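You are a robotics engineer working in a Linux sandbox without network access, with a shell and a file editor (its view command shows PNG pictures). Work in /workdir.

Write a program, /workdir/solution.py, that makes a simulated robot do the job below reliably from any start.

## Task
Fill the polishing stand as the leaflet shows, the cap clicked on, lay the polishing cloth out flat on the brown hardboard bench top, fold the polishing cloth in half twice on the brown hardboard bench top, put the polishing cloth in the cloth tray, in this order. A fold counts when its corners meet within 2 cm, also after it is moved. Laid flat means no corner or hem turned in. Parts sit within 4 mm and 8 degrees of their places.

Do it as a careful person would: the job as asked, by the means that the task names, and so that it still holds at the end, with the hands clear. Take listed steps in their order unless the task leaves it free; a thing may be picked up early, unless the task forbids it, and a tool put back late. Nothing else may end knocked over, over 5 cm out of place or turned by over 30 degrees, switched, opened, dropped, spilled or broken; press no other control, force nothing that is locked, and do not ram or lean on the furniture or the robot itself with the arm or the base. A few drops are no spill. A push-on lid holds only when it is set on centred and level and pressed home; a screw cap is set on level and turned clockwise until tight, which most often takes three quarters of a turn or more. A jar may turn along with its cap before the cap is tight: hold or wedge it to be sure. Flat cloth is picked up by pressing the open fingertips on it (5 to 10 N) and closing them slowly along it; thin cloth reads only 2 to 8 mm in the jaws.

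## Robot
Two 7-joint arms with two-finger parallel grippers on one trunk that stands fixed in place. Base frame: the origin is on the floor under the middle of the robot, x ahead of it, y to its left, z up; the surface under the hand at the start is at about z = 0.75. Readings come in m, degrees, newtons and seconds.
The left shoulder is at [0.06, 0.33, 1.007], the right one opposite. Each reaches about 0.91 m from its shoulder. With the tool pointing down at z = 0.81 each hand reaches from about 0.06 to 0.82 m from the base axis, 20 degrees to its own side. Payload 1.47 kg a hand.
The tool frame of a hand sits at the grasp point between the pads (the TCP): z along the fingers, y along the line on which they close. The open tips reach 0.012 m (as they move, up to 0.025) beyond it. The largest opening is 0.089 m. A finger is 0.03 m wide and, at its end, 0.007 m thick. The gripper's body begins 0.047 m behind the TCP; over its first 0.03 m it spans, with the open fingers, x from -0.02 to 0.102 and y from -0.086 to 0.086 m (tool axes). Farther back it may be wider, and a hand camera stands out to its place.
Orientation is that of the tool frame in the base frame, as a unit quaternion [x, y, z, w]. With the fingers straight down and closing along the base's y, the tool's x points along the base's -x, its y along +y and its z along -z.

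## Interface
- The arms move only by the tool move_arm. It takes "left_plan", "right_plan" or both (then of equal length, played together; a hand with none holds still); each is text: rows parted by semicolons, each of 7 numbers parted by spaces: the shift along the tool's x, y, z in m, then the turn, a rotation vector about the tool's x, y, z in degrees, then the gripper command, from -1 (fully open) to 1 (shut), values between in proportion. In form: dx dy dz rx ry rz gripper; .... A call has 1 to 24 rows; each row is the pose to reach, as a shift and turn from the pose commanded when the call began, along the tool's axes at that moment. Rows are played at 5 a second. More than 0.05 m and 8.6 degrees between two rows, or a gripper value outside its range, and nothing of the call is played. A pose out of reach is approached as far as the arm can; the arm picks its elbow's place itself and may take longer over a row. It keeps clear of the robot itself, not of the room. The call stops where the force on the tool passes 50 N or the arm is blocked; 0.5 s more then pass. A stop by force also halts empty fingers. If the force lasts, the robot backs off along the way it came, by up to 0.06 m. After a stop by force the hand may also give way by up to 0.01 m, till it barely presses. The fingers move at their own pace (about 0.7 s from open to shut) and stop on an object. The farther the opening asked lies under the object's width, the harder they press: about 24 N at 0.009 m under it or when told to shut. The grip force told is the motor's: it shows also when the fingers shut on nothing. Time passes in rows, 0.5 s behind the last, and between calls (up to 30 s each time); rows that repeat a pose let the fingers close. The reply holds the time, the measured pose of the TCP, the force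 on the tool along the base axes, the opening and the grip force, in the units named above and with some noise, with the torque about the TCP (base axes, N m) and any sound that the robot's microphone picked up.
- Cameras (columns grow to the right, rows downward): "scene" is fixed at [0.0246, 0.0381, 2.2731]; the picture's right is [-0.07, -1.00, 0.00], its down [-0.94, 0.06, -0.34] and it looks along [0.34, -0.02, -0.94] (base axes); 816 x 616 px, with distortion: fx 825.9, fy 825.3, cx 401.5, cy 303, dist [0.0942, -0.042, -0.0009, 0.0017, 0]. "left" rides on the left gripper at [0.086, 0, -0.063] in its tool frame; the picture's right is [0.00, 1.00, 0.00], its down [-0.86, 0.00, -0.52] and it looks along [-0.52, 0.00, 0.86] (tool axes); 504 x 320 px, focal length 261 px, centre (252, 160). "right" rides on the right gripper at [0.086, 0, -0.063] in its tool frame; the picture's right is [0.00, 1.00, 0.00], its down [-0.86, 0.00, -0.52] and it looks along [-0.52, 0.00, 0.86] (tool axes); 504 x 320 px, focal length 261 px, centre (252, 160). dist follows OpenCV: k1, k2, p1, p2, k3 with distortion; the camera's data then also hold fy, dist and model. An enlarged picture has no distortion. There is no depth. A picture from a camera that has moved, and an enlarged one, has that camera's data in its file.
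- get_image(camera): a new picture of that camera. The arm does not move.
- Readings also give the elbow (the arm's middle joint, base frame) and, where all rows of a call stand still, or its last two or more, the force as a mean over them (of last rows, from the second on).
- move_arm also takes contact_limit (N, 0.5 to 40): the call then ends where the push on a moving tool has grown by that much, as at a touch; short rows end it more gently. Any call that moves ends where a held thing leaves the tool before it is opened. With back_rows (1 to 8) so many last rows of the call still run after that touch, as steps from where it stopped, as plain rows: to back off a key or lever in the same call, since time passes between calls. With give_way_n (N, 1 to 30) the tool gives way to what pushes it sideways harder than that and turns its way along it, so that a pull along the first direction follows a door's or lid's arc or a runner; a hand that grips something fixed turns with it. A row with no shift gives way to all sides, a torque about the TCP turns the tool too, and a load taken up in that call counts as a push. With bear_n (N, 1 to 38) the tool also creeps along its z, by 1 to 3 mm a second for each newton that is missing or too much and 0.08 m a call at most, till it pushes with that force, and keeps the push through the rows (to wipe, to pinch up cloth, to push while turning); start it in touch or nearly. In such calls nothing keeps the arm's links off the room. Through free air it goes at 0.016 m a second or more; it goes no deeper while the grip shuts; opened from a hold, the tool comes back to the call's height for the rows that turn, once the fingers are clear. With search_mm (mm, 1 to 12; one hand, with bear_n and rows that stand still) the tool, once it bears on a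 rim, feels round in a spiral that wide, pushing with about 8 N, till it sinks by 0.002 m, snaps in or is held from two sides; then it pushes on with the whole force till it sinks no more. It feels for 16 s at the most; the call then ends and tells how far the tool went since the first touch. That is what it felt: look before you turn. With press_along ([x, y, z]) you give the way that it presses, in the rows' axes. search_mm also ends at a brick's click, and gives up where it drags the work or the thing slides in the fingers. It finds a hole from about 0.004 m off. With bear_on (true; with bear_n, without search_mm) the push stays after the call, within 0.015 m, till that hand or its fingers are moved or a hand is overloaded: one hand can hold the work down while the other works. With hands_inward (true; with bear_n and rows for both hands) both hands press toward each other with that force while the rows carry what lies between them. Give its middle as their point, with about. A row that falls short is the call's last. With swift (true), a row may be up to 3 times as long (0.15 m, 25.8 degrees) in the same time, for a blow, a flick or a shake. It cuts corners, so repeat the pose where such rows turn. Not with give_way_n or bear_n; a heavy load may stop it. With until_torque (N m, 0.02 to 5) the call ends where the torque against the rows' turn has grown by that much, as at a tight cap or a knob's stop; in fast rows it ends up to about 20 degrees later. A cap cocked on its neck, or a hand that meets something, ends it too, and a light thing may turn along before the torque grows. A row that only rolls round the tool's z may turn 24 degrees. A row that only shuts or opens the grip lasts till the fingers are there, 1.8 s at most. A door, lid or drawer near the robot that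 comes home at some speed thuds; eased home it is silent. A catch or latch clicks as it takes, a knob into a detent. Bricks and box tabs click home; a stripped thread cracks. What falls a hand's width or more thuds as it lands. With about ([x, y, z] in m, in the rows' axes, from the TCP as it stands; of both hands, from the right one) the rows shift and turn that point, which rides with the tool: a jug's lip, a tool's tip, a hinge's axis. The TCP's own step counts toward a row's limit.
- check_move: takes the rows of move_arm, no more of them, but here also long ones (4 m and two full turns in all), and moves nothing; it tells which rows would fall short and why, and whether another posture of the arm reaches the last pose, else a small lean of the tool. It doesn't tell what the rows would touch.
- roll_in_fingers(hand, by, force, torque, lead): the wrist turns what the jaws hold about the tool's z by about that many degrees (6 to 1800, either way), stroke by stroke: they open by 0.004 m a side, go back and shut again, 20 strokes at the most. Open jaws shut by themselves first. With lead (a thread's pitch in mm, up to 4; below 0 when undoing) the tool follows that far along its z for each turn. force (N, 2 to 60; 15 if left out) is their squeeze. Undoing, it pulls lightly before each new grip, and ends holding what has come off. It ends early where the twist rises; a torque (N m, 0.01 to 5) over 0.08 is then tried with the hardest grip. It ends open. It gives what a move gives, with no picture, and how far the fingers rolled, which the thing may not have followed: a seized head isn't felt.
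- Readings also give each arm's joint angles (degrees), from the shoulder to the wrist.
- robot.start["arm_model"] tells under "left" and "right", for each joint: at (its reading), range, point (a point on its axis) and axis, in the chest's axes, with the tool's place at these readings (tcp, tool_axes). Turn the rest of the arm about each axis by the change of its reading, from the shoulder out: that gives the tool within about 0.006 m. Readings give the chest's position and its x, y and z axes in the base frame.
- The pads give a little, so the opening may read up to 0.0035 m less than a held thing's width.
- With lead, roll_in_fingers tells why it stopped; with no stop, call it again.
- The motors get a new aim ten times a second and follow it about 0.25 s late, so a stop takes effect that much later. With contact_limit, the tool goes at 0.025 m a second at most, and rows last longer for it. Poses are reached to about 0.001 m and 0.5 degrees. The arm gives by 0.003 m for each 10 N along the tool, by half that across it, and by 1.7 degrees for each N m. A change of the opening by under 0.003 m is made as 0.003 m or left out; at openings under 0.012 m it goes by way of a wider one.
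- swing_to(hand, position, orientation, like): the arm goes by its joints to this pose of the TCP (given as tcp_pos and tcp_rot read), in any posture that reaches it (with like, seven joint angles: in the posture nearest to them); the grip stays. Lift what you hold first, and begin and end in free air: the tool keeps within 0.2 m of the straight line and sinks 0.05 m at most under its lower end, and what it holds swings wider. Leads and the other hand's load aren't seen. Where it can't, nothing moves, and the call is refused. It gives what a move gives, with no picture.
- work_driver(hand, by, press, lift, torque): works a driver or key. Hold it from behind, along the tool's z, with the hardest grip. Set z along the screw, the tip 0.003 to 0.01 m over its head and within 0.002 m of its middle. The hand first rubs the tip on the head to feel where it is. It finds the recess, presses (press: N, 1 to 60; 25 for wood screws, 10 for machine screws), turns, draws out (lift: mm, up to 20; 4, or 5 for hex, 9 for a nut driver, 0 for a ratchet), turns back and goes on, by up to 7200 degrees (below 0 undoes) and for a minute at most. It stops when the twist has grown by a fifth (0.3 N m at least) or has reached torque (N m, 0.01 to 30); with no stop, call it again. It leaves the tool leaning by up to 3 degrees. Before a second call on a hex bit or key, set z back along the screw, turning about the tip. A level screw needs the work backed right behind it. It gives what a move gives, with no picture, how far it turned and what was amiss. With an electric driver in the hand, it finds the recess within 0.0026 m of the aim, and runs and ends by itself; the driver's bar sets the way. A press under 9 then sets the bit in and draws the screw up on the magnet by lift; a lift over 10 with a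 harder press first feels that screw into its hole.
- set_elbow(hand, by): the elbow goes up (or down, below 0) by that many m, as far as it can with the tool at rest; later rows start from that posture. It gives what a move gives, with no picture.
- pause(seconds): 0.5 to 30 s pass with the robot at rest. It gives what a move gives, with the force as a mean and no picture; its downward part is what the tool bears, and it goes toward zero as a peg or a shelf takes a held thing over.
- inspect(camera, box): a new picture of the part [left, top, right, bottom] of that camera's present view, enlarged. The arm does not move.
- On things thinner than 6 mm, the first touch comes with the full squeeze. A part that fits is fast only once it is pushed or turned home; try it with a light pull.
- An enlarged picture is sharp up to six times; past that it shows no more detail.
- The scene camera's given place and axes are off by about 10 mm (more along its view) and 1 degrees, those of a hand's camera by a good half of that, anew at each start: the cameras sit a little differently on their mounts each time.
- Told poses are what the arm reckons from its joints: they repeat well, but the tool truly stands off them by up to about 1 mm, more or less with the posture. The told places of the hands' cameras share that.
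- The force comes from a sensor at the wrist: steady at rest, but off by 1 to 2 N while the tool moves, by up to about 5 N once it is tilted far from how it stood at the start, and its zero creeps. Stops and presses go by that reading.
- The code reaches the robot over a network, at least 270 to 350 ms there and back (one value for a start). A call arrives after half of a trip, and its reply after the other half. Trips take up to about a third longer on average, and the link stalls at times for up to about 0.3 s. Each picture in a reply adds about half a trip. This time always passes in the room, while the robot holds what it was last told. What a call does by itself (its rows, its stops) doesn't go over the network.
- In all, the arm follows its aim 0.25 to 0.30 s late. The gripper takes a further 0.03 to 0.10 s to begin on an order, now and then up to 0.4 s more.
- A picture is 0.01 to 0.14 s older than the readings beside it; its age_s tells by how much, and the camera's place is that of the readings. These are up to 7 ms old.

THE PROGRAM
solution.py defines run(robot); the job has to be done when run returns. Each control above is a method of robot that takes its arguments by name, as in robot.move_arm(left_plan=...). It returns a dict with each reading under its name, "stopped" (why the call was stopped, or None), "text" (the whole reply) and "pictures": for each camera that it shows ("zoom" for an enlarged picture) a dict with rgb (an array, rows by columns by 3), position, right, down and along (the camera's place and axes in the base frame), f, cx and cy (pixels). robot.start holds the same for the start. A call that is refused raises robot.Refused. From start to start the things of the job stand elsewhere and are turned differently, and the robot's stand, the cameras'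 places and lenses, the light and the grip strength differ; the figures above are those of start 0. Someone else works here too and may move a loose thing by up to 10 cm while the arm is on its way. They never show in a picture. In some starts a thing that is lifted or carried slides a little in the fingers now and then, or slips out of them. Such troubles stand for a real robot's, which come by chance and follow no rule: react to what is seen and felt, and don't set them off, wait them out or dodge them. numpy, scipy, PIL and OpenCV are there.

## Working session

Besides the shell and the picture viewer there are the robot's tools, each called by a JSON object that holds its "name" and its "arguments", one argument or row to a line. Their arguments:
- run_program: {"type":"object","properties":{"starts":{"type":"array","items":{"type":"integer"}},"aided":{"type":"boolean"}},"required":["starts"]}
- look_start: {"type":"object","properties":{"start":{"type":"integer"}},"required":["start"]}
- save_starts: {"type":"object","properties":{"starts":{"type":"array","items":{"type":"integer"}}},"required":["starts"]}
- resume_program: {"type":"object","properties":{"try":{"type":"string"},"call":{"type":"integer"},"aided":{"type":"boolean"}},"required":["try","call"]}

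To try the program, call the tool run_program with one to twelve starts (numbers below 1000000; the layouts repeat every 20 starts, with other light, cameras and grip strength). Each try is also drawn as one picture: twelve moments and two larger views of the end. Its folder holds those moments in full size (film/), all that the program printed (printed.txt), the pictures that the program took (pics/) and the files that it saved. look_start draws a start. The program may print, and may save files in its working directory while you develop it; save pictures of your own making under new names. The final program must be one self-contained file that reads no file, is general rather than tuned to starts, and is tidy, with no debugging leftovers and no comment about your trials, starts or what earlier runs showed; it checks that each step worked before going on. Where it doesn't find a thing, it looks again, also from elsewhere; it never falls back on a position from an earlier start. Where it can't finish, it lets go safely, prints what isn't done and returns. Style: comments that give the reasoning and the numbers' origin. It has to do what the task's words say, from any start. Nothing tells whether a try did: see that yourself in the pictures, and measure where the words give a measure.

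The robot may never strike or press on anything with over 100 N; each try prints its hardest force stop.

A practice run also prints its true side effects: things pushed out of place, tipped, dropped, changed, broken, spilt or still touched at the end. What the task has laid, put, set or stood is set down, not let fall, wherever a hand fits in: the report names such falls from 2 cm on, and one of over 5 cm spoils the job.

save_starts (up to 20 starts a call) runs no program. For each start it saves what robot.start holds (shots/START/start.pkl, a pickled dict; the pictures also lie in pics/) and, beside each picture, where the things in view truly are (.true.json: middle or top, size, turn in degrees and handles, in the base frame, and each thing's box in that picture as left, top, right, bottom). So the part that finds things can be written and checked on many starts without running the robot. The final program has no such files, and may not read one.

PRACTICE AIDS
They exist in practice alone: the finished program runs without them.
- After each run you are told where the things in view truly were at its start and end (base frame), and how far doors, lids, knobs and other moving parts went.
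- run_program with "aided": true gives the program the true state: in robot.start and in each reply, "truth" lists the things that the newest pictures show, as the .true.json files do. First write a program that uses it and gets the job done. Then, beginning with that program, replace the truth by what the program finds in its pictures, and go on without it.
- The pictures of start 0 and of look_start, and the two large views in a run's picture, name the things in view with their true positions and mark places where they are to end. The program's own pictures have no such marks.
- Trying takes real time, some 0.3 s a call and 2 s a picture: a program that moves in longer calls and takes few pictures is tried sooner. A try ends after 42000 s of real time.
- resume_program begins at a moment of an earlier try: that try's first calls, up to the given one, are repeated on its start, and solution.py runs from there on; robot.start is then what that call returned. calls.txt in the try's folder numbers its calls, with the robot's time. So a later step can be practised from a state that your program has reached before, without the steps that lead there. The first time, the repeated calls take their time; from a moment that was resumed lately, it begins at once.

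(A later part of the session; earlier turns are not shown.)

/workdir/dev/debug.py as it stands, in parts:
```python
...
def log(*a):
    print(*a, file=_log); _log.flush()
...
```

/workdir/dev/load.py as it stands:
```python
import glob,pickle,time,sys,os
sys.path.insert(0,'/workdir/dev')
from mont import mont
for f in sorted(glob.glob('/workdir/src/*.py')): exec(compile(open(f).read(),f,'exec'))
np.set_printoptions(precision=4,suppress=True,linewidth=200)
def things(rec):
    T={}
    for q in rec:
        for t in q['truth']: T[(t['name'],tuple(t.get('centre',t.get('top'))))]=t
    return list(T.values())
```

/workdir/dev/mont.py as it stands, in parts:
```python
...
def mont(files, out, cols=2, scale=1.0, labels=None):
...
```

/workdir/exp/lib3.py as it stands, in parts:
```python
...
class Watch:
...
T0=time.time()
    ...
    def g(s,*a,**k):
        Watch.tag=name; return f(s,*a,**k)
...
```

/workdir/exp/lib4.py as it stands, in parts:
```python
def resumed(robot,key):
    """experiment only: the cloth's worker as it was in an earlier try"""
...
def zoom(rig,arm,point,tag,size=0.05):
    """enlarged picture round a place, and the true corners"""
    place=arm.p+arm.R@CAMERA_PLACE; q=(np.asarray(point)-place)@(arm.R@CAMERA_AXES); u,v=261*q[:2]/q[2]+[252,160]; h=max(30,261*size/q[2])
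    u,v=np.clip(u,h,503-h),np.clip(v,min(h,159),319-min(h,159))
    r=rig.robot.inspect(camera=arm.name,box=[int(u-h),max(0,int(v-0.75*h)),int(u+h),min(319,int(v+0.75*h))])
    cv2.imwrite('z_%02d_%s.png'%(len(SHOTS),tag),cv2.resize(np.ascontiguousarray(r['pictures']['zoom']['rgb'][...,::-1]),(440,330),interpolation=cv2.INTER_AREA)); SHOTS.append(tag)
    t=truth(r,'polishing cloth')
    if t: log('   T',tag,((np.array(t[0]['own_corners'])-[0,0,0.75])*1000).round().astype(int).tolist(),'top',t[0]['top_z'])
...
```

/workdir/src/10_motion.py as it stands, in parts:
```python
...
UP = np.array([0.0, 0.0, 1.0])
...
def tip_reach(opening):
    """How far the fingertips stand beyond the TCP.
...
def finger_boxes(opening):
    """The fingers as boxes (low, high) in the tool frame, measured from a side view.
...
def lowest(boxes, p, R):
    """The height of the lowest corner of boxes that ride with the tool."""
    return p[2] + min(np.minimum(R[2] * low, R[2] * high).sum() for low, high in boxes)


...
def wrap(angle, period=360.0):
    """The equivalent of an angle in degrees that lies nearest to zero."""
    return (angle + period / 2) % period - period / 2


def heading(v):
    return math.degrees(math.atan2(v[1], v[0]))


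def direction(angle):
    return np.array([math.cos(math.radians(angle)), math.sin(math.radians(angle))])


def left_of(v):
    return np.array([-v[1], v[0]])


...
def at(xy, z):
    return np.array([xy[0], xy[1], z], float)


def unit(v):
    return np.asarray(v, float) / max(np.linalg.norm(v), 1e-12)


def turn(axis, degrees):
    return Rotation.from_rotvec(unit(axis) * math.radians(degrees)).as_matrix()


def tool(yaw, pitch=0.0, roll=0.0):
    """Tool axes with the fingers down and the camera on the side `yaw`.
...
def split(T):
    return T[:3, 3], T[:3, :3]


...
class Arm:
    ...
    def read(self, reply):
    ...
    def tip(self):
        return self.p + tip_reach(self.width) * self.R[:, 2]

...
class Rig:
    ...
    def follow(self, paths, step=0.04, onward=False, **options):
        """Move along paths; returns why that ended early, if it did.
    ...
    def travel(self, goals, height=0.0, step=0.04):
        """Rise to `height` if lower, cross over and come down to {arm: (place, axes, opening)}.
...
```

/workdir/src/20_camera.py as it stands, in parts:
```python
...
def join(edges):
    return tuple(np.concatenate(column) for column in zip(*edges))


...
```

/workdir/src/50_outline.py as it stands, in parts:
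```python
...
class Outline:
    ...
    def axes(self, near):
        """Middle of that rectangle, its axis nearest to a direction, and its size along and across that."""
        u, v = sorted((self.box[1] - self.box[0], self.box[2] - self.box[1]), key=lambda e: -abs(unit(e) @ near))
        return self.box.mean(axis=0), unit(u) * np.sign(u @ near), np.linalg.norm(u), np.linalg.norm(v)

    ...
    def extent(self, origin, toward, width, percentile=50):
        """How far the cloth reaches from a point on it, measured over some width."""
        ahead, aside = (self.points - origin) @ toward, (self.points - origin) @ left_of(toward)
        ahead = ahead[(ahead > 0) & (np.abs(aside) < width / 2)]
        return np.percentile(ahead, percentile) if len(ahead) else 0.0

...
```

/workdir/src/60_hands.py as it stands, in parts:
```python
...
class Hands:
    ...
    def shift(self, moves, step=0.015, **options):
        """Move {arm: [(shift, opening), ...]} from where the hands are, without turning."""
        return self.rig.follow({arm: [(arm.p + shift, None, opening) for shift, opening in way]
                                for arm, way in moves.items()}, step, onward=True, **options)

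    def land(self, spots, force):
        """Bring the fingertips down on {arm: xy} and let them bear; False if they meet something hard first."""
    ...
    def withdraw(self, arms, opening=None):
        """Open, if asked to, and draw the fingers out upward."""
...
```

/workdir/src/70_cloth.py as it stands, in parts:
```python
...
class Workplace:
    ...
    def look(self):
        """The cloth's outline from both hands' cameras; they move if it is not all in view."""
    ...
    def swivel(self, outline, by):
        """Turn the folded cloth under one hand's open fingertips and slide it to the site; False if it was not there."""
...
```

```bash
cd /workdir && cat src/76_stow.py src/90_run.py src/35_bench.py; cat exp/lib3.py exp/lib4.py exp/w2.py dev/debug.py
```

```text
# ----------------------------------------------------------------------------
# Putting the cloth in the tray
# ----------------------------------------------------------------------------

SCOOP_LEAN = 25         # degrees: one finger goes under the crease, the other comes down on top
SCOOP_OPENING = 0.05
ALL_LAYERS = 0.0045     # four layers read 6 mm and more


class Stower:
    """Takes the folded cloth by its last crease, which holds all layers, and tows it over the tray's wall."""

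    def __init__(self, place):
        self.place, self.hands, self.rig, self.z = place, place.hands, place.rig, place.z
        self.arm = place.right

    def pose(self, xy, yaw, height, lean, spin, opening):
        """The tool's pose with the inner edge of its lower fingertip at a place, and the wrist toward `yaw`."""
        R = turn(at(direction(yaw + 90), 0), lean) @ tool(yaw + spin)
        lower = R[:, 1] * np.sign(R[:2, 1] @ direction(yaw))
        tip = at(xy, self.z + height + 0.007 * math.sin(math.radians(lean)))
        return tip - lower * opening / 2 - tip_reach(opening) * R[:, 2], R

    def trail(self, start, yaw):
        """Places, headings, heights and leans for fingertips that tow the cloth into the tray, as a car tows a trailer."""
        tray = self.place.tray.T
        centre = tray[:2, 3]
        axis = max((direction(heading(tray[:, 0]) + 90 * k) for k in range(4)), key=lambda axis: axis @ (centre - start))
        goal = centre + 0.062 * axis
        gate = centre - min(0.16, 0.7 * (centre - start) @ axis) * axis
        share = np.linspace(0, 1, 200)[:, None]
        handles = [start, start + 0.05 * direction(yaw), gate, gate, goal]
        path = sum(math.comb(4, k) * share ** k * (1 - share) ** (4 - k) * handle for k, handle in enumerate(handles))
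        axle, way, gone = start - 0.11 * direction(yaw), [], 0.0
        for before, xy in zip(path, path[1:]):
            axle, gone = xy + 0.11 * unit(axle - xy), gone + np.linalg.norm(xy - before)
            left = np.linalg.norm(goal - xy)
            # The hand straightens up at the end, or its links would come down on the far wall.
            way.append((xy, heading(xy - axle), min(0.075, 0.004 + 1.2 * gone, TRAY_FLOOR + 0.006 + 0.6 * left),
                        min(SCOOP_LEAN, 10 + 200 * left)))
        return way[3::8] + way[-1:]

    def put_away(self, outline):
        """Put the cloth, whose last crease faces the robot, in the tray; False if it does not lie folded in there."""
        place, crease = self.place, -X
        for _ in range(4):
            place.look_at_tray()
            outline, crease = place.align(outline, crease, unit(place.tray.T[:2, 3] - place.site))
            if not outline.is_folded(2):
                break
            if self.stow(outline, crease):
                outline = place.look_at_tray()
                return outline.is_folded(2) and place.beyond_tray(outline.points).max() < 0.006
            outline = place.look()
        return False

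    def stow(self, outline, crease):
        """One attempt, at the side that faces about `crease`; False if it has left the cloth where it was."""
        rig, arm, hands = self.rig, self.arm, self.hands
        middle, out, _, _ = outline.axes(crease)
        edge = middle + out * outline.extent(middle, out, 2 * FINGER_HALF, 100)
        before, under = edge + 0.008 * out, edge - 0.012 * out
        way = self.trail(under, heading(out))
        spin = min((90, -90), key=lambda spin: max(abs(wrap(yaw + spin - arm.azimuth(xy))) for xy, yaw, *_ in way))

        def pose(xy, height, opening=SCOOP_OPENING):
            return *self.pose(xy, heading(out), height, SCOOP_LEAN, spin, opening), opening

        rig.park(self.place.left)
        rig.travel({arm: pose(before, 0.06)}, self.z + CROSSING, ROW_STEP)
        if not self.place.in_place(outline, {arm: edge}):
            hands.withdraw([arm])
            return False
        rig.go(arm, *pose(before, 0.008), step=0.01)
        rig.go(arm, *pose(before, -0.004), step=0.002, contact_limit=2)
        height = arm.p[2] - pose(before, 0)[0][2] + 0.0006
        rig.follow({arm: [pose(before, height), pose(under, height)]}, 0.008, onward=True)
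        rig.follow({arm: [pose(under, height, opening) for opening in np.linspace(SCOOP_OPENING, 0.01, 7)[1:]]
                    + [(*pose(under, height, 0.008)[:2], 0.0)] * 2}, onward=True)
        log("  scoop h %.1f w %.1f" % (1000 * height, 1000 * arm.width))  #D
        held = arm.width > ALL_LAYERS
        if held:
            stop = rig.follow({arm: [(*self.pose(*point, spin, 0.006), 0.0) for point in way]}, 0.012, onward=True)
            log("  trailed", stop, arm.width)  #D
        hands.shift({arm: [(at(0.008 * direction(heading(-arm.R[:, 2])), 0), 0.022)] * 2}, 0.005)
        hands.withdraw([arm])
        return held
# ----------------------------------------------------------------------------
# The job
# ----------------------------------------------------------------------------

STEPS = ["filling the stand", "laying the cloth flat", "folding it twice", "putting it in the tray"]


class Job:
    """The steps in their order; `done` counts those that have been seen to have worked."""

    def __init__(self, robot):
        self.rig, self.bench = Rig(robot), Bench()
        self.done = 0

    def fill_stand(self):
        """Returns the kit with all parts in the stand."""
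        rig = self.rig
        rig.swing(rig.right, at(rig.right.shoulder + [0.29, -0.02], 1.1), tool(0))
        kit = Kit(rig, self.bench)
        kit.begin()
        Filler(kit).fill()
        self.done = 1
        return kit

    def do_cloth(self, kit):
        """Lay out, fold and put away; a fold that is or comes undone is begun again from the flat cloth."""
        place = Workplace(self.rig, self.bench, kit.stand, kit.rigid())
        place.begin()
        spreader, folder, stower = Spreader(place), Folder(place), Stower(place)
        for _ in range(5):
            self.done = 1
            outline = spreader.flatten()
            self.done = 2
            outline = folder.once(outline)
            outline = outline and folder.again(outline)
            if outline:
                self.done = 3
                if stower.put_away(outline):
                    self.done = 4
                    return
        raise Trouble("the cloth does not stay folded")

    def clear_hands(self):
        """Set down whatever a hand still holds, and take both up out of the way."""
        rig = self.rig
        for arm in rig.arms:
            if arm.grip < 0.002 < arm.width:
                rig.go(arm, at(arm.p, self.bench.z), step=0.005, contact_limit=3)
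                rig.set_grip(arm, min(arm.width + 0.02, OPEN), 2)
            rig.go(arm, arm.drawn_in(at(arm.p, max(arm.p[2], self.bench.z + 0.2)), arm.R), step=0.02)
        for arm in rig.arms:
            rig.park(arm)


def run(robot):
    job = Job(robot)
    try:
        job.do_cloth(job.fill_stand())
    except (Trouble, robot.Refused) as trouble:
        print("Stopped because %s. Not done: %s." % (trouble, ", ".join(STEPS[job.done:])))
    job.clear_hands()
# ----------------------------------------------------------------------------
# The bench
# ----------------------------------------------------------------------------

BENCH_HEIGHT = 0.75     # "about", says the description; calibration refines it
LEAFLET_HEIGHT = 0.27


def largest_patch(mask):
    count, labels, stats, _ = cv2.connectedComponentsWithStats(mask)
    return (labels == 1 + stats[1:, cv2.CC_STAT_AREA].argmax()).astype(np.uint8) if count > 1 else mask


def opened(mask, cells):
    return cv2.morphologyEx(mask.astype(np.uint8), cv2.MORPH_OPEN, np.ones((cells, cells), np.uint8))


class Bench:
    """The bench top's height and outline, and the leaflet that stands on it."""

    def __init__(self):
        self.z = BENCH_HEIGHT
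        self.chart = Chart([0.12, -0.7], [1.0, 0.95], 0.002)
        self.seen = np.zeros(self.chart.shape, np.uint8)
        self.top, self.inland = self.seen, None
        self.behind = np.zeros_like(self.seen)
        self.leaflet = np.zeros((0, 3))

    def add(self, views):
        """Widen the known top by what these views show of it; the top is convex."""
        self.seen = self.seen | largest_patch(opened(votes(views, "bench", self.chart, self.z) > 0.6, 9))
        if not self.seen.any():
            raise Trouble("the bench was not found")
        self.top = cv2.fillConvexPoly(np.zeros_like(self.seen), cv2.convexHull(cv2.findNonZero(self.seen)), 1)
        self.inland = cv2.distanceTransform(np.pad(self.top, 1), cv2.DIST_L2, 5)[1:-1, 1:-1] * self.chart.cell

    def margin(self, xy):
        """How far the outermost of these places is from the bench's edge."""
        return self.chart.lookup(self.inland, np.reshape(xy, (-1, 2))).min()

    @property
    def clear(self):
        """The part of the top on which things may lie: all but the leaflet's place."""
        return self.top * (1 - self.behind)

    def find_leaflet(self, views, stand):
        """All views agree on the leaflet's white only along its foot, whence it leans back 1 in 2."""
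        beyond = self.chart.points(0)[..., 0] > stand.T[0, 3] + 0.06
        white = largest_patch(opened((votes(views, "white", self.chart, self.z) > 0.6) * self.top * beyond, 5))
        # Failing that, all behind the stand is kept out of.
        foot = stand.T[:2, 3] + np.array([[0.08, -0.3], [0.08, 0.26]])
        if white.any():
            hull = self.chart.place(cv2.approxPolyDP(cv2.convexHull(cv2.findNonZero(white)), 3, True)[:, 0])
            edges = [np.array(sorted(edge, key=lambda xy: xy[1])) for edge in zip(hull, np.roll(hull, 1, axis=0))]
            edges = [edge for edge in edges if 0.35 < edge[1, 1] - edge[0, 1] < 0.46]
            foot = min(edges, key=lambda edge: edge[:, 0].sum(), default=foot)
        along = unit(foot[1] - foot[0])
        ends, back = foot + np.outer([-0.015, 0.015], along), -left_of(along)
        log("leaflet", foot.ravel())  #D
        self.leaflet = np.array([at(xy + back * height / 2, self.z + height) for xy in np.linspace(*ends, 45)
                                 for height in np.arange(0, LEAFLET_HEIGHT, 0.01)])
        area = self.chart.pixel(np.r_[ends - 0.004 * back, ends[::-1] + back]).round().astype(np.int32)
        self.behind = cv2.fillConvexPoly(np.zeros_like(self.seen), area, 1)
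def clear_parts(rig,kit):
    """experiment only: move the parts near the cloth to the far left"""
    L=rig.left; z=kit.z; s=kit.stand.T[:2,3]; b=s+[0.065,-0.335]; filler=Filler(kit)
    P=sorted([t for t in kit.loose if t.T[1,3]-b[1]<0.27],key=lambda t:-t.shape.height)
    for t in P:
        g=filler.plain_grasp(t) if kit.stands(t) else filler.righting_grasp(t)
        if g is None: continue
        p,R=split(t.T@g.pose); opening=g.opening
        free=[b+[x,y] for y in np.arange(0.58,0.3,-0.02) for x in np.arange(-0.1,-0.31,-0.02)]
        free=[q for q in free if min(np.linalg.norm(q-o.T[:2,3]) for o in kit.loose)>0.075 and np.linalg.norm(kit.stand.cloud[:,:2]-q,axis=1).min()>0.06 and np.linalg.norm(q-L.shoulder)>0.27]
        q=free[0] if free else b+[0.15,0.6]
        rig.travel({L:(p+0.06*UP,R,opening)},z+0.15,0.048); rig.go(L,p,step=0.01); rig.set_grip(L,0)
        d=at(q-t.T[:2,3],0); R2=R if L.reaches(p+d,R) else tool(0)
        rig.travel({L:(p+d+0.04*UP,R2,None)},z+0.17,0.048); rig.go(L,p+d+0.002*UP,step=0.008); rig.set_grip(L,t.shape.width+0.012)
        rig.go(L,at(L.p,z+0.16),step=0.03); t.T=frame(d)@t.T
    log('cleared',len(P),rig.reply['clock'])
class Watch:
    n=0; tag='heap'; C=None; open=0
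def true_cloth():
    c=[t for q in REC[-2:] for t in q['truth'] if t['name']=='polishing cloth']
    return c[0] if c else None
def watch(s,o):
    REC[-1]['tag']=Watch.tag; REC[-1]['site']=s.site; REC[-1]['z']=s.z; Watch.n+=1; c=true_cloth()
    ch=Chart(o.middle-0.23,o.middle+0.23,0.001); v=o.views[-1]; pts=ch.points(s.z+0.002)
    im=v.sample(v.rgb,pts)[...,::-1].copy()
    cv2.polylines(im,[ch.pixel(o.points).round().astype(np.int32)],True,(255,0,0),1)
    F=lambda a:' '.join('%.0f'%(1000*x) for x in a)
    if o.share>0.05:
        for k in o.corners: cv2.circle(im,tuple(ch.pixel(k.xy).astype(int).tolist()),7,(0,0,255),2 if k.flaw<1.6 else 1)
        log('LOOK',Watch.tag,'t=%.0f n=%d r=%.0f'%(s.rig.reply['clock'],s.rig.robot.n,(time.time()-T0)/60),'area %.3f'%(o.area/SIDE**2),'sides',F(o.sides),'diag',F(o.diagonals),'box',F(o.axes(X)[2:]),'wav',F([o.waviness]),'whole',o.whole,'flat',o.is_flat(0.007),'flaws',*['%.1f'%k.flaw for k in o.corners if k.flaw<3])
    if c:
        C=np.array(c['own_corners']); Watch.C=C; D=lambda i,j:np.linalg.norm(C[i]-C[j]); Watch.open=c['lies_open']
        for q in C: cv2.circle(im,tuple(ch.pixel(q).astype(int).tolist()),3,(0,160,0),-1)
        log('  TRUE open',c['lies_open'],'top %.0f'%(1000*c['top_z']-750),'sides',F([D(i,(i+1)%4) for i in range(4)]),'diag',F([D(0,2),D(1,3)]),'at',((C-at(o.middle,0.75))*1000).round().astype(int).tolist())
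    cv2.imwrite('top_%02d_%s.png'%(Watch.n,Watch.tag),im[::-1,::-1]); dump('rec',REC); Watch.tag='again'
    return o
T0=time.time()
_look=Workplace.look; _lat=Workplace.look_at_tray
Workplace.look=lambda s,*a:watch(s,_look(s,*a))
def watched_tray(s):
    o=_lat(s)
    if Watch.tag=='stow': watch(s,o); log('  beyond tray %.1f'%(1000*s.beyond_tray(o.points).max()))
    return o
Workplace.look_at_tray=watched_tray
def tagged(cls,name):
    f=getattr(cls,name)
    def g(s,*a,**k):
        Watch.tag=name; return f(s,*a,**k)
    setattr(cls,name,g)
for _c,_n in((Spreader,'spread'),(Spreader,'gather'),(Spreader,'pull'),(Spreader,'comb'),(Workplace,'recentre'),(Folder,'fold'),(Stower,'stow')): tagged(_c,_n)
SHOTS=[]
def snap(rig,arm,tag):
    im=rig.robot.inspect(camera=arm.name,box=[152,160,352,315])['pictures']['zoom']['rgb']
    cv2.imwrite('z_%02d_%02d_%s.png'%(Watch.n,len(SHOTS),tag),cv2.resize(np.ascontiguousarray(im[...,::-1]),(360,279),interpolation=cv2.INTER_AREA)); SHOTS.append(tag)
def cloth_only(rig):
    rig.swing(rig.right,np.array([0.35,-0.35,1.10]),tool(0,0))
    bench=Bench(); kit=Kit(rig,bench); kit.begin(); clear_parts(rig,kit)
    c=Workplace(rig,bench,kit.stand,np.concatenate([kit.stand.cloud,moved(kit.stand.T@frame(at(RING,0.02)),BOTTLE.cloud),bench.leaflet]))
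    c.begin(); return c
def resumed(robot,key):
    """experiment only: the cloth's worker as it was in an earlier try"""
    resume_start(robot)
    if 'chest position' not in robot.start: robot.start['chest position']=[0,0,1.007]
    s=pickle.load(open('/workdir/dev/state/%s.pkl'%key,'rb')); robot=record(robot); rig=Rig(robot)
    for a in rig.arms: a.mount=s['mount'][a.name]; a.bench=s['col'][a.name]; a.grip=a.width
    bench=Bench(); vars(bench).update(s['bench']); stand=Thing(STAND,s['stand'])
    c=Workplace(rig,bench,stand,np.concatenate([stand.cloud,moved(stand.T@frame(at(RING,0.02)),BOTTLE.cloud),bench.leaflet]))
    global find_fixture
    keep=find_fixture; find_fixture=lambda *a:(s['tray'],1.0); c.find_tray([]); find_fixture=keep; c.site=s['site']
    return c
def zoom(rig,arm,point,tag,size=0.05):
    """enlarged picture round a place, and the true corners"""
    place=arm.p+arm.R@CAMERA_PLACE; q=(np.asarray(point)-place)@(arm.R@CAMERA_AXES); u,v=261*q[:2]/q[2]+[252,160]; h=max(30,261*size/q[2])
    u,v=np.clip(u,h,503-h),np.clip(v,min(h,159),319-min(h,159))
    r=rig.robot.inspect(camera=arm.name,box=[int(u-h),max(0,int(v-0.75*h)),int(u+h),min(319,int(v+0.75*h))])
    cv2.imwrite('z_%02d_%s.png'%(len(SHOTS),tag),cv2.resize(np.ascontiguousarray(r['pictures']['zoom']['rgb'][...,::-1]),(440,330),interpolation=cv2.INTER_AREA)); SHOTS.append(tag)
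    t=truth(r,'polishing cloth')
    if t: log('   T',tag,((np.array(t[0]['own_corners'])-[0,0,0.75])*1000).round().astype(int).tolist(),'top',t[0]['top_z'])
def corners_now(rig,tag,arm=None):
    r=rig.robot.inspect(camera='scene',box=[250,100,560,400]) if arm is None else rig.robot.get_image(camera=arm.name)
    t=truth(r,'polishing cloth')
    if t: log('   T',tag,((np.array(t[0]['own_corners'])-[0,0,0.75])*1000).round().astype(int).tolist(),'top',t[0]['top_z'])
    return np.array(t[0]['own_corners']) if t else None
class Late(Exception): pass
class Limit: minutes=55
_play=Rig.play
def timed_play(s,*a,**k):
    if time.time()-T0>60*Limit.minutes and not Limit.busy: raise Late()
    return _play(s,*a,**k)
Limit.busy=False
Rig.play=timed_play
def true_parts(tag):
    seen={}
    for q in REC[-10:]:
        for t in q['truth']:
            if any(w in t['name'] for w in('bar','wheel','alloy','cap')): seen[t['name'],tuple(t['centre'])]=t
    log('  TRUTH',tag,[(t['name'][-5:],t['centre'],t.get('tilt')) for t in seen.values() if t.get('tilt',0)>3 or t['foot_top_z'][0]<0.756])
def sabotage(kind,share):
    low=Filler.low_way; left=[1]
    def low_way(s,thing,hold,p,R):
        keep=Filler.skirting
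        if left and kind in thing.shape.name: Filler.skirting=lambda s,w,p:w
        rows=low(s,thing,hold,p,R); Filler.skirting=keep
        if left and kind in thing.shape.name:
            left.pop(); k=max(2,int(share*len(rows))); log('  SABOTAGE',thing.shape.name,k,len(rows),rows[k-1][0])
            rows=rows[:k]+[(a,b,thing.shape.width+0.012) for a,b,_ in rows[k:k+3]]
        return rows
    Filler.low_way=low_way
def busy(cls,name):
    f=getattr(cls,name)
    def g(s,*a,**k):
        Limit.busy=True
        try: return f(s,*a,**k)
        finally: Limit.busy=False
    setattr(cls,name,g)
for _c,_n in((Spreader,'spread'),(Spreader,'gather'),(Workplace,'steer'),(Folder,'fold'),(Stower,'stow')): busy(_c,_n)
tagged(Workplace,'swivel')
def hems(c,o,tag):
    """enlarged views of the folded cloth from both cameras, with the truth"""
    rig=c.rig; out=[]
    for a in rig.arms:
        v=o.views[rig.arms.index(a)]; uv=v.project([at(p,c.z) for p in o.box]); lo,hi=uv.min(0)-8,uv.max(0)+8
        pic=rig.robot.inspect(camera=a.name,box=[int(max(0,lo[0])),int(max(0,lo[1])),int(min(503,hi[0])),int(min(319,hi[1]))])['pictures']['zoom']
        out.append(dict(pic=pic,mount=a.mount,bench=a.bench))
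    dump('hem_%02d_%s'%(Watch.n,tag),dict(views=out,z=c.z,C=Watch.C,box=o.box,points=o.points))
_watch=watch
def watch(s,o):
    tag=Watch.tag; _watch(s,o)
    if Watch.C is not None and tag in('fold','swivel','stow'):
        D=np.sort(spatial.distance.pdist(Watch.C))*1000
        log('  GAPS',tag,'half',o.is_folded(1),'quarter',o.is_folded(2),D.round())
        if tag!='stow' and o.share<0.62: hems(s,o,tag)
    return o
def run(robot):
    import traceback
    n=start_no(robot); job=Job(record(robot)); rig=job.rig; kits=[]
    _b=Kit.begin
    def begin(s): kits.append(s); _b(s)
    Kit.begin=begin
    _s=Kit.survey
    def survey(s,turned):
        log('SURVEY t=%.0f'%rig.reply['clock']); _s(s,turned); true_parts('survey'); dump('rec',REC)
    Kit.survey=survey
    if n in SAB: sabotage(*SAB[n])
    try:
        try:
            job.fill_stand(); log('FILLED t=%.0f r=%.0f'%(rig.reply['clock'],(time.time()-T0)/60))
        except Exception:
            log(traceback.format_exc()); Limit.minutes=70
            rig.set_grip(rig.left,min(OPEN,rig.left.width+0.02)); rig.go(rig.left,at(rig.left.p,0.95),step=0.02); clear_parts(rig,kits[0])
        dump('rec',REC); Limit.minutes=LIMIT
        job.do_cloth(kits[0]); log('DONE')
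    except Exception:
        log(traceback.format_exc())
    Limit.minutes=999; job.clear_hands()
    log('end',job.done,rig.reply['clock'],'cpu %.0f real %.0f'%(time.process_time(),(time.time()-T0)/60)); dump('rec',REC)
LIMIT=110
SAB={7:('bottle',0.8)}
import pickle, os, time
np.set_printoptions(precision=4, suppress=True, linewidth=200)
def dump(name, obj):
    pickle.dump(obj, open(name + '.pkl', 'wb'))
def truth(reply, name):
    return [t for t in reply.get('truth', []) if t['name'] == name]
def show(arm, tag=''):
    print(tag, arm.name, 'p', arm.p, 'yaw %.1f' % heading(arm.R[:, 0]), 'z', arm.R[:, 2], 'w %.4f' % arm.width, 'F', arm.force, 'q', arm.joints)
class Timed:
    def __init__(s, robot): s.r=robot; s.start=robot.start; s.Refused=robot.Refused; s.log=[]; s.clock=0
    def __getattr__(s, n):
        f=getattr(s.r,n)
        def g(**k):
            t=time.time(); r=f(**k); c=r.get('clock',s.clock)
            s.log.append((n,round(time.time()-t,1),round(c-s.clock,1))); s.clock=c
            return r
        return g
_log = open('log.txt', 'w')
def log(*a):
    print(*a, file=_log); _log.flush()
def show(arm, tag=''):
    log(tag, arm.name, 'p', arm.p, 'yaw %.1f' % heading(arm.R[:, 0]), 'w %.4f' % arm.width, 'F', arm.force, 'q', arm.joints.round().astype(int))
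def resume_start(robot):
    """a resumed program's start lacks the arm model"""
    if 'arm_model' not in robot.start:
        robot.start['arm_model'] = pickle.load(open('/workdir/shots/0/start.pkl', 'rb'))['arm_model']
        if 'left_tcp_pos' not in robot.start:
            robot.start.update(robot.pause(seconds=0.5))
def cloth_truth(robot, tag, camera='scene'):
    r = robot.get_image(camera=camera); c = truth(r, 'polishing cloth')
    if c: log(tag, 'own', c[0]['own_corners'], 'open', c[0]['lies_open'], 'top', c[0]['top_z'], {k:v for k,v in c[0].items() if k not in ('own_corners','lies_open','top_z','name','corners')})
    return (c[0] if c else None), r

REC=[]
def record(robot):
    """keep every picture with the truth beside it; log stops"""
    look, play = Rig.look, Rig.play
    class Tap:
        def __init__(s): s.start=robot.start; s.Refused=robot.Refused; s.n=0; s.last=None
        def __getattr__(s, name):
            f=getattr(robot,name)
            def g(**k):
                try: r=f(**k)
                except robot.Refused as e:
                    log('   REFUSED',name,e); raise
                s.n+=1; s.last=r
                if r.get('stopped') and 'contact_limit' not in k and 'search_mm' not in k: log('   STOP call',s.n,r['stopped'][:110])
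                if 'heard' in r.get('text',''): log('   HEARD call',s.n,r.get('heard'),[l for l in r['text'].split('\n') if 'heard' in l])
                return r
            return g
    tap=Tap()
    def look2(rig, arm):
        v=look(rig,arm); r=tap.last
        REC.append(dict(n=tap.n,arm=arm.name,pic=r['pictures'][arm.name],w=arm.width,truth=r.get('truth',[]),mount=arm.mount.copy(),bench=arm.bench))
        return v
    Rig.look=look2
    return tap

START_NO={(0.444, 0.3534): 0, (0.4466, 0.2643): 1, (0.3981, 0.3147): 2, (0.4156, 0.4625): 3, (0.2696, 0.6718): 4, (0.382, 0.2616): 5, (0.3504, 0.4794): 6, (0.4366, 0.459): 7, (0.3668, 0.4252): 8, (0.4635, 0.4424): 9, (0.4086, 0.2178): 10, (0.3868, 0.2539): 11, (0.4096, 0.4556): 12, (0.3576, 0.2939): 13, (0.3585, 0.293): 14, (0.4745, 0.3374): 15, (0.4254, 0.4139): 16, (0.4508, 0.2736): 17, (0.4539, 0.4523): 18, (0.3817, 0.262): 19}
KNOWN={9: ([0.0035, -0.0018, 0.0229, -0.0064, 0.0025, -0.0015], [0.0024, 0.0001, 0.0194, -0.0029, 0.0046, 0.0081], [0.5843, 0.4941, 0.7499]), 8: ([0.0027, -0.0024, 0.0037, 0.0023, -0.0011, -0.0001], [0.0043, 0.0018, 0.005, -0.0115, 0.0068, 0.0024], [0.635, 0.5453, 0.7493]), 7: ([-0.0069, 0.0035, -0.004, -0.0045, -0.0096, 0.0035], [-0.0011, -0.0082, -0.0055, 0.008, -0.0088, 0.0033], [0.5349, 0.5437, 0.7496]), 1: ([0.0038, -0.0044, 0.0007, -0.0043, 0.0072, 0.0057], [0.0012, -0.0053, 0.0081, 0.0004, 0.0001, -0.0174], [0.5834, 0.3451, 0.7503]), 0: ([0.0001, 0.004, -0.0035, -0.0121, 0.0007, -0.0014], [-0.0038, 0.0015, 0.0036, 0.0011, -0.0076, 0.0024], [0.5847, 0.3448, 0.7503]), 5: ([-0.0018, -0.0022, 0.0058, 0.0114, 0.0087, 0.0011], [-0.0042, 0.0005, 0.0047, 0.002, 0.0036, 0.0105], [0.5856, 0.3452, 0.7506]), 2: ([0.0001, -0.0001, 0.0092, 0.0046, -0.0127, -0.0071], [0.0027, 0.0049, 0.0024, -0.0055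, -0.0057, 0.003], [0.5341, 0.3951, 0.7504]), 11: ([0.0013, -0.001, 0.0083, 0.0016, -0.0007, -0.0066], [0.0041, -0.0022, -0.0041, -0.0076, -0.0023, 0.0016], [0.634, 0.3455, 0.7501]), 4: ([-0.0006, 0.0042, 0.0036, 0.0008, 0.0077, 0.0074], [-0.0035, -0.0016, -0.002, -0.001, -0.0031, 0.0107], [0.6362, 0.394, 0.7498]), 10: ([-0.0005, 0.0011, 0.0034, 0.0008, -0.006, -0.0057], [-0.0009, 0.0022, 0.0077, 0.0023, 0.0063, 0.0046], [0.6351, 0.3458, 0.7503]), 6: ([0.0034, -0.003, -0.0003, 0.0078, 0.011, -0.0148], [-0.0006, -0.0074, 0.0115, -0.0095, -0.0021, -0.0025], [0.6358, 0.5457, 0.7504]), 12: ([0.0015, 0.0035, 0.0174, -0.0057, 0.0011, 0.0021], [-0.0002, -0.001, -0.0016, -0.0039, 0.0112, -0.0158], [0.5848, 0.4443, 0.7506])}
def start_no(robot):
    p=np.array(robot.start['left_tcp_pos'][:2]); return min(START_NO.items(),key=lambda e:np.linalg.norm(p-e[0]))[1]
```

```bash
cd /workdir && python3 -c "import mujoco" 2>&1 | tail -1; for s in 12 15 16 19 14 17; do echo "== $s"; grep -E "GAPS|swivelled|fold angle|scoop|trailed|beyond" runs/039_start$s/log.txt | cut -c1-170 | head -14; done
```

```text
== 12
  fold angle 8 to 0 start 0.190 [-81.4164  98.8897] [0. 0.] [0.5547 0.2495] [ 0.5953 -0.0261]
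  GAPS fold half False quarter False [ 38.  43. 311. 314. 314. 316.]
  fold angle 0 to 0 start 0.190 [-88.1226  90.0172] [0. 0.] [0.4761 0.2686] [ 0.4778 -0.0072]
  GAPS fold half False quarter False [ 10.  37. 305. 309. 317. 323.]
== 15
  fold angle 4 to 0 start 0.190 [-85.4162  94.6142] [0. 0.] [0.4174 0.1893] [ 0.4377 -0.0886]
  GAPS fold half True quarter False [ 27.  30. 309. 312. 313. 314.]
   swivelled left 90 [ 0.   -0.01] None [ 0.2 -1.9  5.2]
  GAPS swivel half True quarter False [ 27.  32. 313. 315. 315. 315.]
  fold angle -2 to 0 start 0.190 [89.0944 89.1954] [-24.  12.] [0.479  0.1167] [ 0.4737 -0.0144]
  GAPS fold half False quarter False [12. 29. 33. 37. 37. 41.]
  fold angle 6 to 0 start 0.190 [-82.0964  98.0289] [ 0. -7.] [0.4931 0.1446] [ 0.5235 -0.1319]
  GAPS fold half False quarter False [ 16.  64. 305. 307. 310. 311.]
  fold angle 5 to 0 start 0.190 [-84.8139  94.9381] [0. 0.] [0.4054 0.1802] [ 0.4307 -0.0952]
  GAPS fold half False quarter False [  5.  18. 309. 312. 314. 317.]
== 16
  fold angle -3 to 0 start 0.190 [-92.9878  87.6042] [0. 0.] [0.4966 0.3148] [0.4797 0.0371]
  GAPS fold half True quarter False [  5.  30. 313. 314. 316. 318.]
   swivelled left 90 [0.02 0.  ] None [2.  0.1 4.4]
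  GAPS swivel half True quarter False [  5.  27. 308. 311. 312. 314.]
  fold angle 1 to 0 start 0.190 [-88.6499 -92.2657] [ 24. -12.] [0.5147 0.256 ] [0.5169 0.1346]
  GAPS fold half False quarter True [22. 30. 34. 43. 48. 52.]
   swivelled left 83 [0. 0.] None [-0.4  0.2  7.1]
  GAPS swivel half False quarter True [15. 19. 31. 39. 43. 47.]
  scoop h 0.0 w 6.5
  trailed None 0.0031
== 19
  fold angle 1 to 0 start 0.190 [-89.9194  91.0043] [0. 0.] [0.5008 0.1508] [ 0.5072 -0.1241]
  GAPS fold half False quarter False [  9.  23. 300. 305. 308. 313.]
  fold angle -4 to 0 start 0.190 [-92.2396  86.1183] [0. 0.] [0.4644 0.1498] [ 0.4448 -0.1206]
  GAPS fold half False quarter False [ 28.  43. 290. 293. 305. 312.]
== 14
  fold angle -5 to 0 start 0.190 [-93.7725  85.432 ] [0. 0.] [0.4555 0.1389] [ 0.4313 -0.131 ]
  GAPS fold half False quarter False [ 48. 114. 234. 236. 290. 305.]
  fold angle -0 to 0 start 0.190 [-87.5259  91.4716] [0. 0.] [0.4765 0.1518] [ 0.475  -0.1192]
  GAPS fold half False quarter False [ 12.  27. 293. 299. 307. 312.]
== 17
  fold angle -6 to 0 start 0.190 [-95.5561  84.3417] [0. 0.] [0.5773 0.2359] [ 0.5481 -0.0408]
  GAPS fold half False quarter False [  6.  13. 307. 309. 313. 315.]
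```

```bash
cd /workdir && cat exp/r7.py dev/state.py dev/tops.sh; ls dev/state runs | tr '\n' ' '
```

```text
def pop_variant():
    L=open('/workdir/dev/queue.txt').read().strip().split('\n'); open('/workdir/dev/queue.txt','w').write('\n'.join(L[1:])+'\n'); log('VARIANT',L[0]); return eval('dict(%s)'%L[0])
def spy(c):
    rig=c.rig; L,R=rig.arms; pinch,stretch,land=Hands.pinch,Hands.stretch,Hands.land
    def show(tag):
        for a in rig.arms: zoom(rig,a,a.tip+0.01*UP,tag+a.name[0],0.04)
    def p(s,*a):
        r=pinch(s,*a); show('pinch'); return r
    def l(s,*a):
        r=land(s,*a); zoom(rig,L,L.tip,'land',0.045); return r
    def st(s,*a):
        r=stretch(s,*a); corners_now(rig,'hang'); return r
    Hands.pinch,Hands.stretch,Hands.land=p,st,l
    def undo(): Hands.pinch,Hands.stretch,Hands.land=pinch,stretch,land
    return undo
def hem(c,o,tag):
    """rectified close-ups of the whole cloth"""
    rig=c.rig; ims=[]
    for a in rig.arms:
        v=rig.look(a); uv=v.project([at(p,c.z) for p in o.box]); lo,hi=uv.min(0)-6,uv.max(0)+6
        pic=rig.robot.inspect(camera=a.name,box=[int(max(0,lo[0])),int(max(0,lo[1])),int(min(503,hi[0])),int(min(319,hi[1]))])['pictures']['zoom']
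        w=View(pic,a.mount,a.width,a.bench); ch=Chart(o.box.min(0)-0.015,o.box.max(0)+0.015,0.0005); ims.append(w.sample(w.rgb,ch.points(c.z+0.003))[::-1,::-1,::-1])
        dump('hem_%s_%s'%(tag,a.name),dict(pic=pic,mount=a.mount,bench=a.bench,z=c.z,C=Watch.C,box=o.box,points=o.points))
    cv2.imwrite('h_%s.png'%tag,np.hstack(ims))
def sd():
    C=Watch.C[:,:2]; i=0 if np.linalg.norm(C[0]-C[1])<np.linalg.norm(C[0]-C[3]) else 1
    log('  OFFSETS',((C[i]-C[i+1])*1000).round(),((C[i-1]-C[(i+2)%4])*1000).round())
def result(): log('RESULT %.0f'%(1000*spatial.distance.pdist(Watch.C).max()))
def run(robot):
    import traceback
    try:
        v=pop_variant(); g=v.get
        c=resumed(robot,g('key','018_2')); rig=c.rig; fo=Folder(c)
        for k,x in g('first',{}).items(): setattr(FIRST,k,x)
        for k,x in g('second',{}).items(): setattr(SECOND,k,x)
        o=c.look()
        if g('pull',0): Spreader(c).pull(o); o=c.look()
        if g('one',1):
            fo.fold(o,FIRST); o=c.look(); sd(); hem(c,o,'1')
        if not g('two',1): return
        if g('one',1): Watch.tag='turn'; c.swivel(o,wrap(-90-heading(o.axes(-X)[1]))); o=c.look()
        undo=spy(c); fo.fold(o,SECOND); undo(); o=c.look(); result(); hem(c,o,'2')
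        if g('stow',0) and o.share<0.31:
            to=c.tray.T[:2,3]-c.site; Watch.tag='turn'; c.swivel(o,wrap(heading(to)-heading(o.axes(-X)[1]))); o=c.look(); result()
            Stower(c).stow(o,to); c.look_at_tray(); result()
    except Exception:
        log(traceback.format_exc())
    log('wall',time.time()-T0)
"""state.py run starts...: what a resumed cloth experiment needs, from that run's records"""
exec(open('/workdir/dev/load.py').read())
log=lambda *a:None
run=sys.argv[1]
for n in sys.argv[2:]:
    d='/workdir/runs/%s_start%s/'%(run,n); rec=pickle.load(open(d+'rec.pkl','rb')); txt=open(d+'log.txt').read().split('\n')
    nums=lambda l:[float(x) for x in re.findall(r'-?\d+\.\d*(?:e-?\d+)?',l)]
    last=lambda k:nums([l for l in txt if l.startswith(k)][-1])
    st=last('stand'); tr=last('tray ['); z=last('calibrate')[6]
    arm=lambda a:[q for q in rec if q['arm']==a]
    mount={a:arm(a)[-1]['mount'] for a in('left','right')}; col={a:arm(a)[-1]['bench'] for a in('left','right')}
    V=lambda a,k:[View(q['pic'],mount[a],q['w'],col[a]) for q in arm(a)[:k]]
    b=Bench(); b.z=z; stand=Thing(STAND,frame(st[:3],turn(UP,st[3]))); L=V('left',10); b.add(L); b.find_leaflet(L,stand); b.add(V('right',6))
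    clocks={int(l.split()[0]):float(l.split()[1]) for l in open(d+'calls.txt') if l[0].isdigit()}
    pickle.dump(dict(mount=mount,col=col,z=z,stand=stand.T,tray=frame(at(tr[:2],z),turn(UP,tr[2])),site=np.array(last('site')[:2]),bench={k:v for k,v in vars(b).items() if k!='chart'},clocks=clocks),open('/workdir/dev/state/%s_%s.pkl'%(run,n),'wb'))
#!/bin/bash
# tops.sh run cols scale starts... : one row of top views for each start
r=$1; c=$2; sc=$3; shift 3
python3 - "$r" "$c" "$sc" "$@" <<'P'
import sys,glob,cv2,numpy as np
r,c,sc=sys.argv[1],int(sys.argv[2]),float(sys.argv[3]); rows=[]; w=int(461*sc)
for s in sys.argv[4:]:
    F=sorted(glob.glob('/workdir/runs/%s_start%s/top_*.png'%(r,s)))
    for k in range(0,max(1,len(F)),c):
        row=np.zeros((w,w*c,3),np.uint8)
        for i,f in enumerate(F[k:k+c]):
            im=cv2.resize(cv2.imread(f),(w,w),interpolation=cv2.INTER_AREA)
            cv2.putText(im,s+':'+f.split('top_')[1][:-4],(2,12),0,0.42,(255,255,255),1); row[:,i*w:(i+1)*w]=im
        rows.append(row)
cv2.imwrite('/tmp/m.png',np.vstack(rows))
P
dev/state: 011_0.pkl 011_1.pkl 011_13.pkl 011_15.pkl 011_18.pkl 011_2.pkl 011_4.pkl 011_6.pkl 011_7.pkl 011_8.pkl 011_9.pkl 018_2.pkl  runs: 002_start3 003_start3 004_start13 005_start1 005_start13 005_start18 005_start4 006_start13 006_start19 006_start4 007_start0 007_start1 007_start10 007_start15 007_start17 007_start2 007_start3 007_start5 007_start6 007_start8 008_start0 008_start1 008_start15 008_start17 008_start2 008_start3 008_start4 008_start5 008_start6 008_start7 008_start8 008_start9 009_start0 009_start1 009_start10 009_start11 009_start12 009_start2 009_start4 009_start5 009_start6 009_start7 009_start8 009_start9 010_start0 010_start1 010_start10 010_start11 010_start12 010_start2 010_start4 010_start5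 010_start6 010_start7 010_start8 010_start9 011_start0 011_start1 011_start13 011_start15 011_start18 011_start2 011_start3 011_start4 011_start6 011_start7 011_start8 011_start9 012_start4 013_start4 014_start4 015_start4 016_start4 017_start4 018_start0 018_start1 018_start10 018_start11 018_start2 018_start3 018_start4 018_start5 018_start6 018_start7 018_start8 018_start9 019_start0 020_start2 021_start2 022_start2 023_start2 024_start2 025_start2 026_start2 027_start2 028_start2 029_start2 030_start2 031_start2 032_start2 033_start2 034_start2 035_start2 036_start2 037_start2 038_start2 039_start12 039_start13 039_start14 039_start15 039_start16 039_start17 039_start18 039_start19 039_start3 039_start6 039_start7 039_start8 
```

```bash
cd /workdir && grep -h "landed" runs/039_start1[56]/log.txt | head -30 | cut -c1-60 | tr '\n' ';'; echo; grep -h -B1 -A3 "fold angle" runs/039_start15/log.txt | grep -E "landed|pinch"; cat dev/build.py; cat dev/mont.py; tail -5 runs/038_start2/log.txt | cut -c1-200
```

```text
   landed l h 4.4 F 4 r h 3.3 F 5;   landed l h 2.6 F 8 r h 1.9 F 8;   landed l h 1.7 F 8 r h 1.9 F 7;   landed l h 1.8 F 8 r h 1.9 F 8;   landed r h 1.6 F 9;   landed l h 1.7 F 11 r h 1.9 F 9;   landed l h 7.4 F 9 r h 5.1 F 8;   landed r h 3.8 F 8;   landed l h 6.8 F 6;   landed l h 5.3 F 3 r h 3.1 F 6;   landed r h 2.7 F 7;   landed l h 3.2 F 6 r h 3.6 F 7;   landed l h 2.2 F 8 r h 2.3 F 6;   landed l h 4.4 F 5 r h 2.7 F 7;   landed l h 1.7 F 9 r h 1.8 F 8;   landed r h 1.9 F 8;   landed l h 1.8 F 9 r h 2.8 F 8;   landed l h 2.2 F 6 r h 3.1 F 6;   landed r h 2.5 F 5;   landed l h 2.0 F 8 r h 2.0 F 8;   landed l h 2.6 F 8 r h 2.8 F 7;   landed l h 2.5 F 6;   landed l h 2.8 F 4;   landed l h 4.3 F 5 r h 3.8 F 5;   landed l h 1.7 F 7 r h 1.7 F 8;   landed l h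 4.2 F 6 r h 5.5 F 5;   landed l h 2.4 F 8 r h 4.9 F 5;   landed l h 3.0 F 7 r h 1.8 F 7;   landed l h 4.6 F 2 r h 2.5 F 5;   landed l h 1.7 F 8 r h 1.6 F 8;
   landed l h 1.7 F 11 r h 1.9 F 9
   pinch l w 2.4 r w 2.4
   landed l h 7.4 F 9 r h 5.1 F 8
   pinch l w 2.4 r w 4.9
   landed l h 1.8 F 9 r h 2.8 F 8
   pinch l w 2.7 r w 5.7
   landed l h 2.0 F 8 r h 2.0 F 8
   pinch l w 2.4 r w 2.7
"""build.py [exp/file.py ...]: join the sources (and an experiment) into solution.py; lines ending in #D are for experiments only"""
import sys,glob,re
parts=[open(f).read().strip('\n') for f in sorted(glob.glob('/workdir/src/*.py'))]
if len(sys.argv)>1:
    parts.append(open('/workdir/dev/debug.py').read())
    parts+= [open(f).read() for f in sys.argv[1:]]
else:
    parts=['\n'.join(l for l in p.split('\n') if not l.rstrip().endswith('#D')) for p in parts]
open('/workdir/solution.py','w').write('\n\n\n'.join(parts).rstrip('\n')+'\n')
compile(open('/workdir/solution.py').read(),'solution.py','exec')
import sys, cv2, numpy as np
def mont(files, out, cols=2, scale=1.0, labels=None):
    ims=[cv2.imread(f) if isinstance(f,str) else f for f in files]
    ims=[cv2.resize(i,None,fx=scale,fy=scale,interpolation=cv2.INTER_AREA if scale<1 else cv2.INTER_CUBIC) if scale!=1 else i.copy() for i in ims]
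    h=max(i.shape[0] for i in ims); w=max(i.shape[1] for i in ims)
    rows=(len(ims)+cols-1)//cols
    M=np.zeros((rows*h,cols*w,3),np.uint8)
    for k,i in enumerate(ims):
        if labels: cv2.putText(i,str(labels[k]),(5,18),0,0.55,(0,0,0),3); cv2.putText(i,str(labels[k]),(5,18),0,0.55,(0,255,255),1)
        M[k//cols*h:k//cols*h+i.shape[0],k%cols*w:k%cols*w+i.shape[1]]=i
    cv2.imwrite(out,M)
if __name__=='__main__':
    import os
    fs=sys.argv[4:]
    mont(fs,sys.argv[1],int(sys.argv[2]),float(sys.argv[3]),[os.path.basename(f)[:-4] for f in fs])
   taut at 284 pull 0.8 w 2.3 2.9
   laid None 0.0023 0.0029
LOOK fold t=617 n=18 r=3 area 0.475 sides 319 137 309 159 diag 346 348 box 159 324 wav 9 whole True flat False flaws 0.7 1.4 1.2 0.6
  TRUE open 0.48 top 24 sides 307 10 308 33 diag 317 298 at [[50, 155, 2], [66, -152, 3], [65, -162, 1], [82, 146, 5]]
  OFFSETS [ 1. 10.] [-32.   9.]
```

```bash
cd /workdir && cat > exp/k1.py <<'E'
def pop_variant():
    L=open('/workdir/dev/queue.txt').read().strip().split('\n'); open('/workdir/dev/queue.txt','w').write('\n'.join(L[1:])+'\n'); log('VARIANT',L[0]); return eval('dict(%s)'%L[0])
def F3(a): return np.round(1000*np.asarray(a)).astype(int).tolist()
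def gaps(tag):
    D=np.sort(spatial.distance.pdist(Watch.C))*1000; log('  GAPS',tag,D.round())
def classic(c,o,P,spy=True):
    """carry one side over onto the other"""
    rig,hands,z=c.rig,c.hands,c.z; g=P.get; sense=g('sense',1); opening=g('opening',0.05); gap=g('gap',0.003); layers=g('layers',1)
    mid,u0,_,_=o.axes(sense*X); left=left_of(u0)*sense
    pick=lambda a,s:max(o.quad,key=lambda q:(q-mid)@(a*u0+s*left))
    H={}
    for arm,s,inset,pitch in zip(rig.arms,(1,-1),g('insets',(0.017,0.017)),g('pitches',(0,0))):
        p,t=pick(-1,s),pick(1,s); v=unit(pick(-1,-s)-p); v2=unit(pick(1,-s)-t)
        u=left_of(v)*np.sign(left_of(v)@u0); u2=left_of(v2)*np.sign(left_of(v2)@u0)
        # the hem where the finger meets it
        hem=p+v*inset; hem=hem+0.02*u-u*o.extent(hem+0.02*u,-u,0.03,90)
        yaw=heading(-v) if g('cam','out')=='out' else heading(v); sg=-1 if g('cam','out')=='out' else 1
        H[arm]=dict(hem=hem,u=u,u2=u2,goal=t+v2*inset,yaw=yaw,pitch=sg*pitch,spin=wrap(heading(u2)-heading(u)))
        log('  hand',arm.name,'hem',F3(hem),'goal',F3(H[arm]['goal']),'yaw %.0f'%yaw)
    def pose(arm,xy,h,tilt,w,share=0):
        q=H[arm]; R=turn(at(left_of(q['u']),0),-tilt)@tool(q['yaw']+share*q['spin'],q['pitch'])
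        p=at(xy,0)-tip_reach(w)*R[:,2]; p[2]=z+h-lowest(finger_boxes(w),at(p,0),R)
        return p,R
    tilt=g('tilt',math.degrees(0.002*layers/(opening+0.007)))
    spots={a:q['hem']+q['u']*(opening/2-gap) for a,q in H.items()}
    rig.travel({a:(*pose(a,spots[a],0.06,tilt,opening),opening) for a in rig.arms},z+0.14,0.04)
    def show(tag):
        if spy:
            for a in rig.arms: zoom(rig,a,a.tip+0.005*UP,tag+a.name[0],g('zs',0.05))
    hands.land(spots,g('press',7))
    log('   landed',*['%s h %.1f F %.0f'%(a.name[0],1000*(lowest(finger_boxes(a.width),a.p,a.R)-z),a.force[2]) for a in spots])
    show('land')
    stay=g('stay',1.0)
    rig.follow({a:[(a.p+at(H[a]['u']*stay*(opening-w)/2,0),None,w) for w in np.linspace(opening,0,g('rows',8))[1:]] for a in rig.arms},onward=True,bear_n=g('press',7))
    log('   pinch',*['%s w %.1f h %.1f'%(a.name[0],1000*a.width,1000*(a.tip[2]-z)) for a in spots]); show('pinch')
    if g('only',0): 
        hands.shift({a:[(at(0.01*H[a]['u'],0.03),None),(at(0.025*H[a]['u'],0.06),None)] for a in rig.arms}); log('   lifted',*[a.width for a in rig.arms]); show('lift'); return
    deep=opening-gap; ways={}
    for a,q in H.items():
        s=a.tip[:2]; e=q['goal']-q['u2']*(deep+g('short',0.0)); r=np.linalg.norm(e-s)/2; ways[a]=[]
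        for ph in np.linspace(0,180,13)[1:]:
            k=(1-direction(ph)[0])/2; h=g('apex',0.85)*r*direction(ph)[1]+g('endh',0.012)*k
            ways[a].append((*pose(a,s+k*(e-s),h,tilt*(1-k)+g('endtilt',0)*k,0,k),None))
    stop=rig.follow({a:w[:6] for a,w in ways.items()},g('speed',0.02),onward=True); log('   apex',stop,*[a.width for a in rig.arms])
    if g('mid',0): show('apex')
    stop=rig.follow({a:w[6:] for a,w in ways.items()},g('speed',0.02),onward=True); log('   over',stop,*[a.width for a in rig.arms]); show('over')
    hands.shift({a:[(at(on*H[a]['u2'],up),w) for on,up,w in g('leave',[(0.015,0,0.03),(0.03,0.002,0.05),(0.06,0.004,None)])] for a in rig.arms},0.01)
    show('left')
    hands.withdraw(rig.arms)
def run(robot):
    import traceback
    try:
        v=pop_variant(); g=v.get
        c=resumed(robot,g('key','018_2')); rig=c.rig
        o=c.look()
        if g('first') is not None:
            Watch.tag='fold'; classic(c,o,g('first'),g('spy1',True)); o=c.look(); gaps('one')
        if g('second') is None: return
        if g('first') is not None:
            Watch.tag='turn'; c.swivel(o,wrap(g('to',90)-heading(o.axes(g('first').get('sense',1)*X)[1]))); o=c.look(); gaps('turn')
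        Watch.tag='fold'; classic(c,o,dict(layers=2,**g('second')))
        if not g('second').get('only'): o=c.look(); gaps('two')
    except Exception:
        log(traceback.format_exc())
    log('wall',time.time()-T0)
E
python3 dev/build.py exp/lib3.py exp/lib4.py exp/k1.py
cat > dev/queue.txt <<'E'
first=dict(sense=1,mid=1)
E
cat > dev/z.sh <<'E'
#!/bin/bash
# z.sh run cols scale: log and zooms of one resumed try
d=$(ls -d /workdir/runs/$1_start*); grep -v "^   T " $d/log.txt | cut -c1-${4:-190}
python3 /workdir/dev/mont.py /tmp/m.png $2 $3 $d/z_*.png $(ls $d/top_*.png | tail -n +2)
E
chmod +x dev/z.sh
```

```text
(no output)
```

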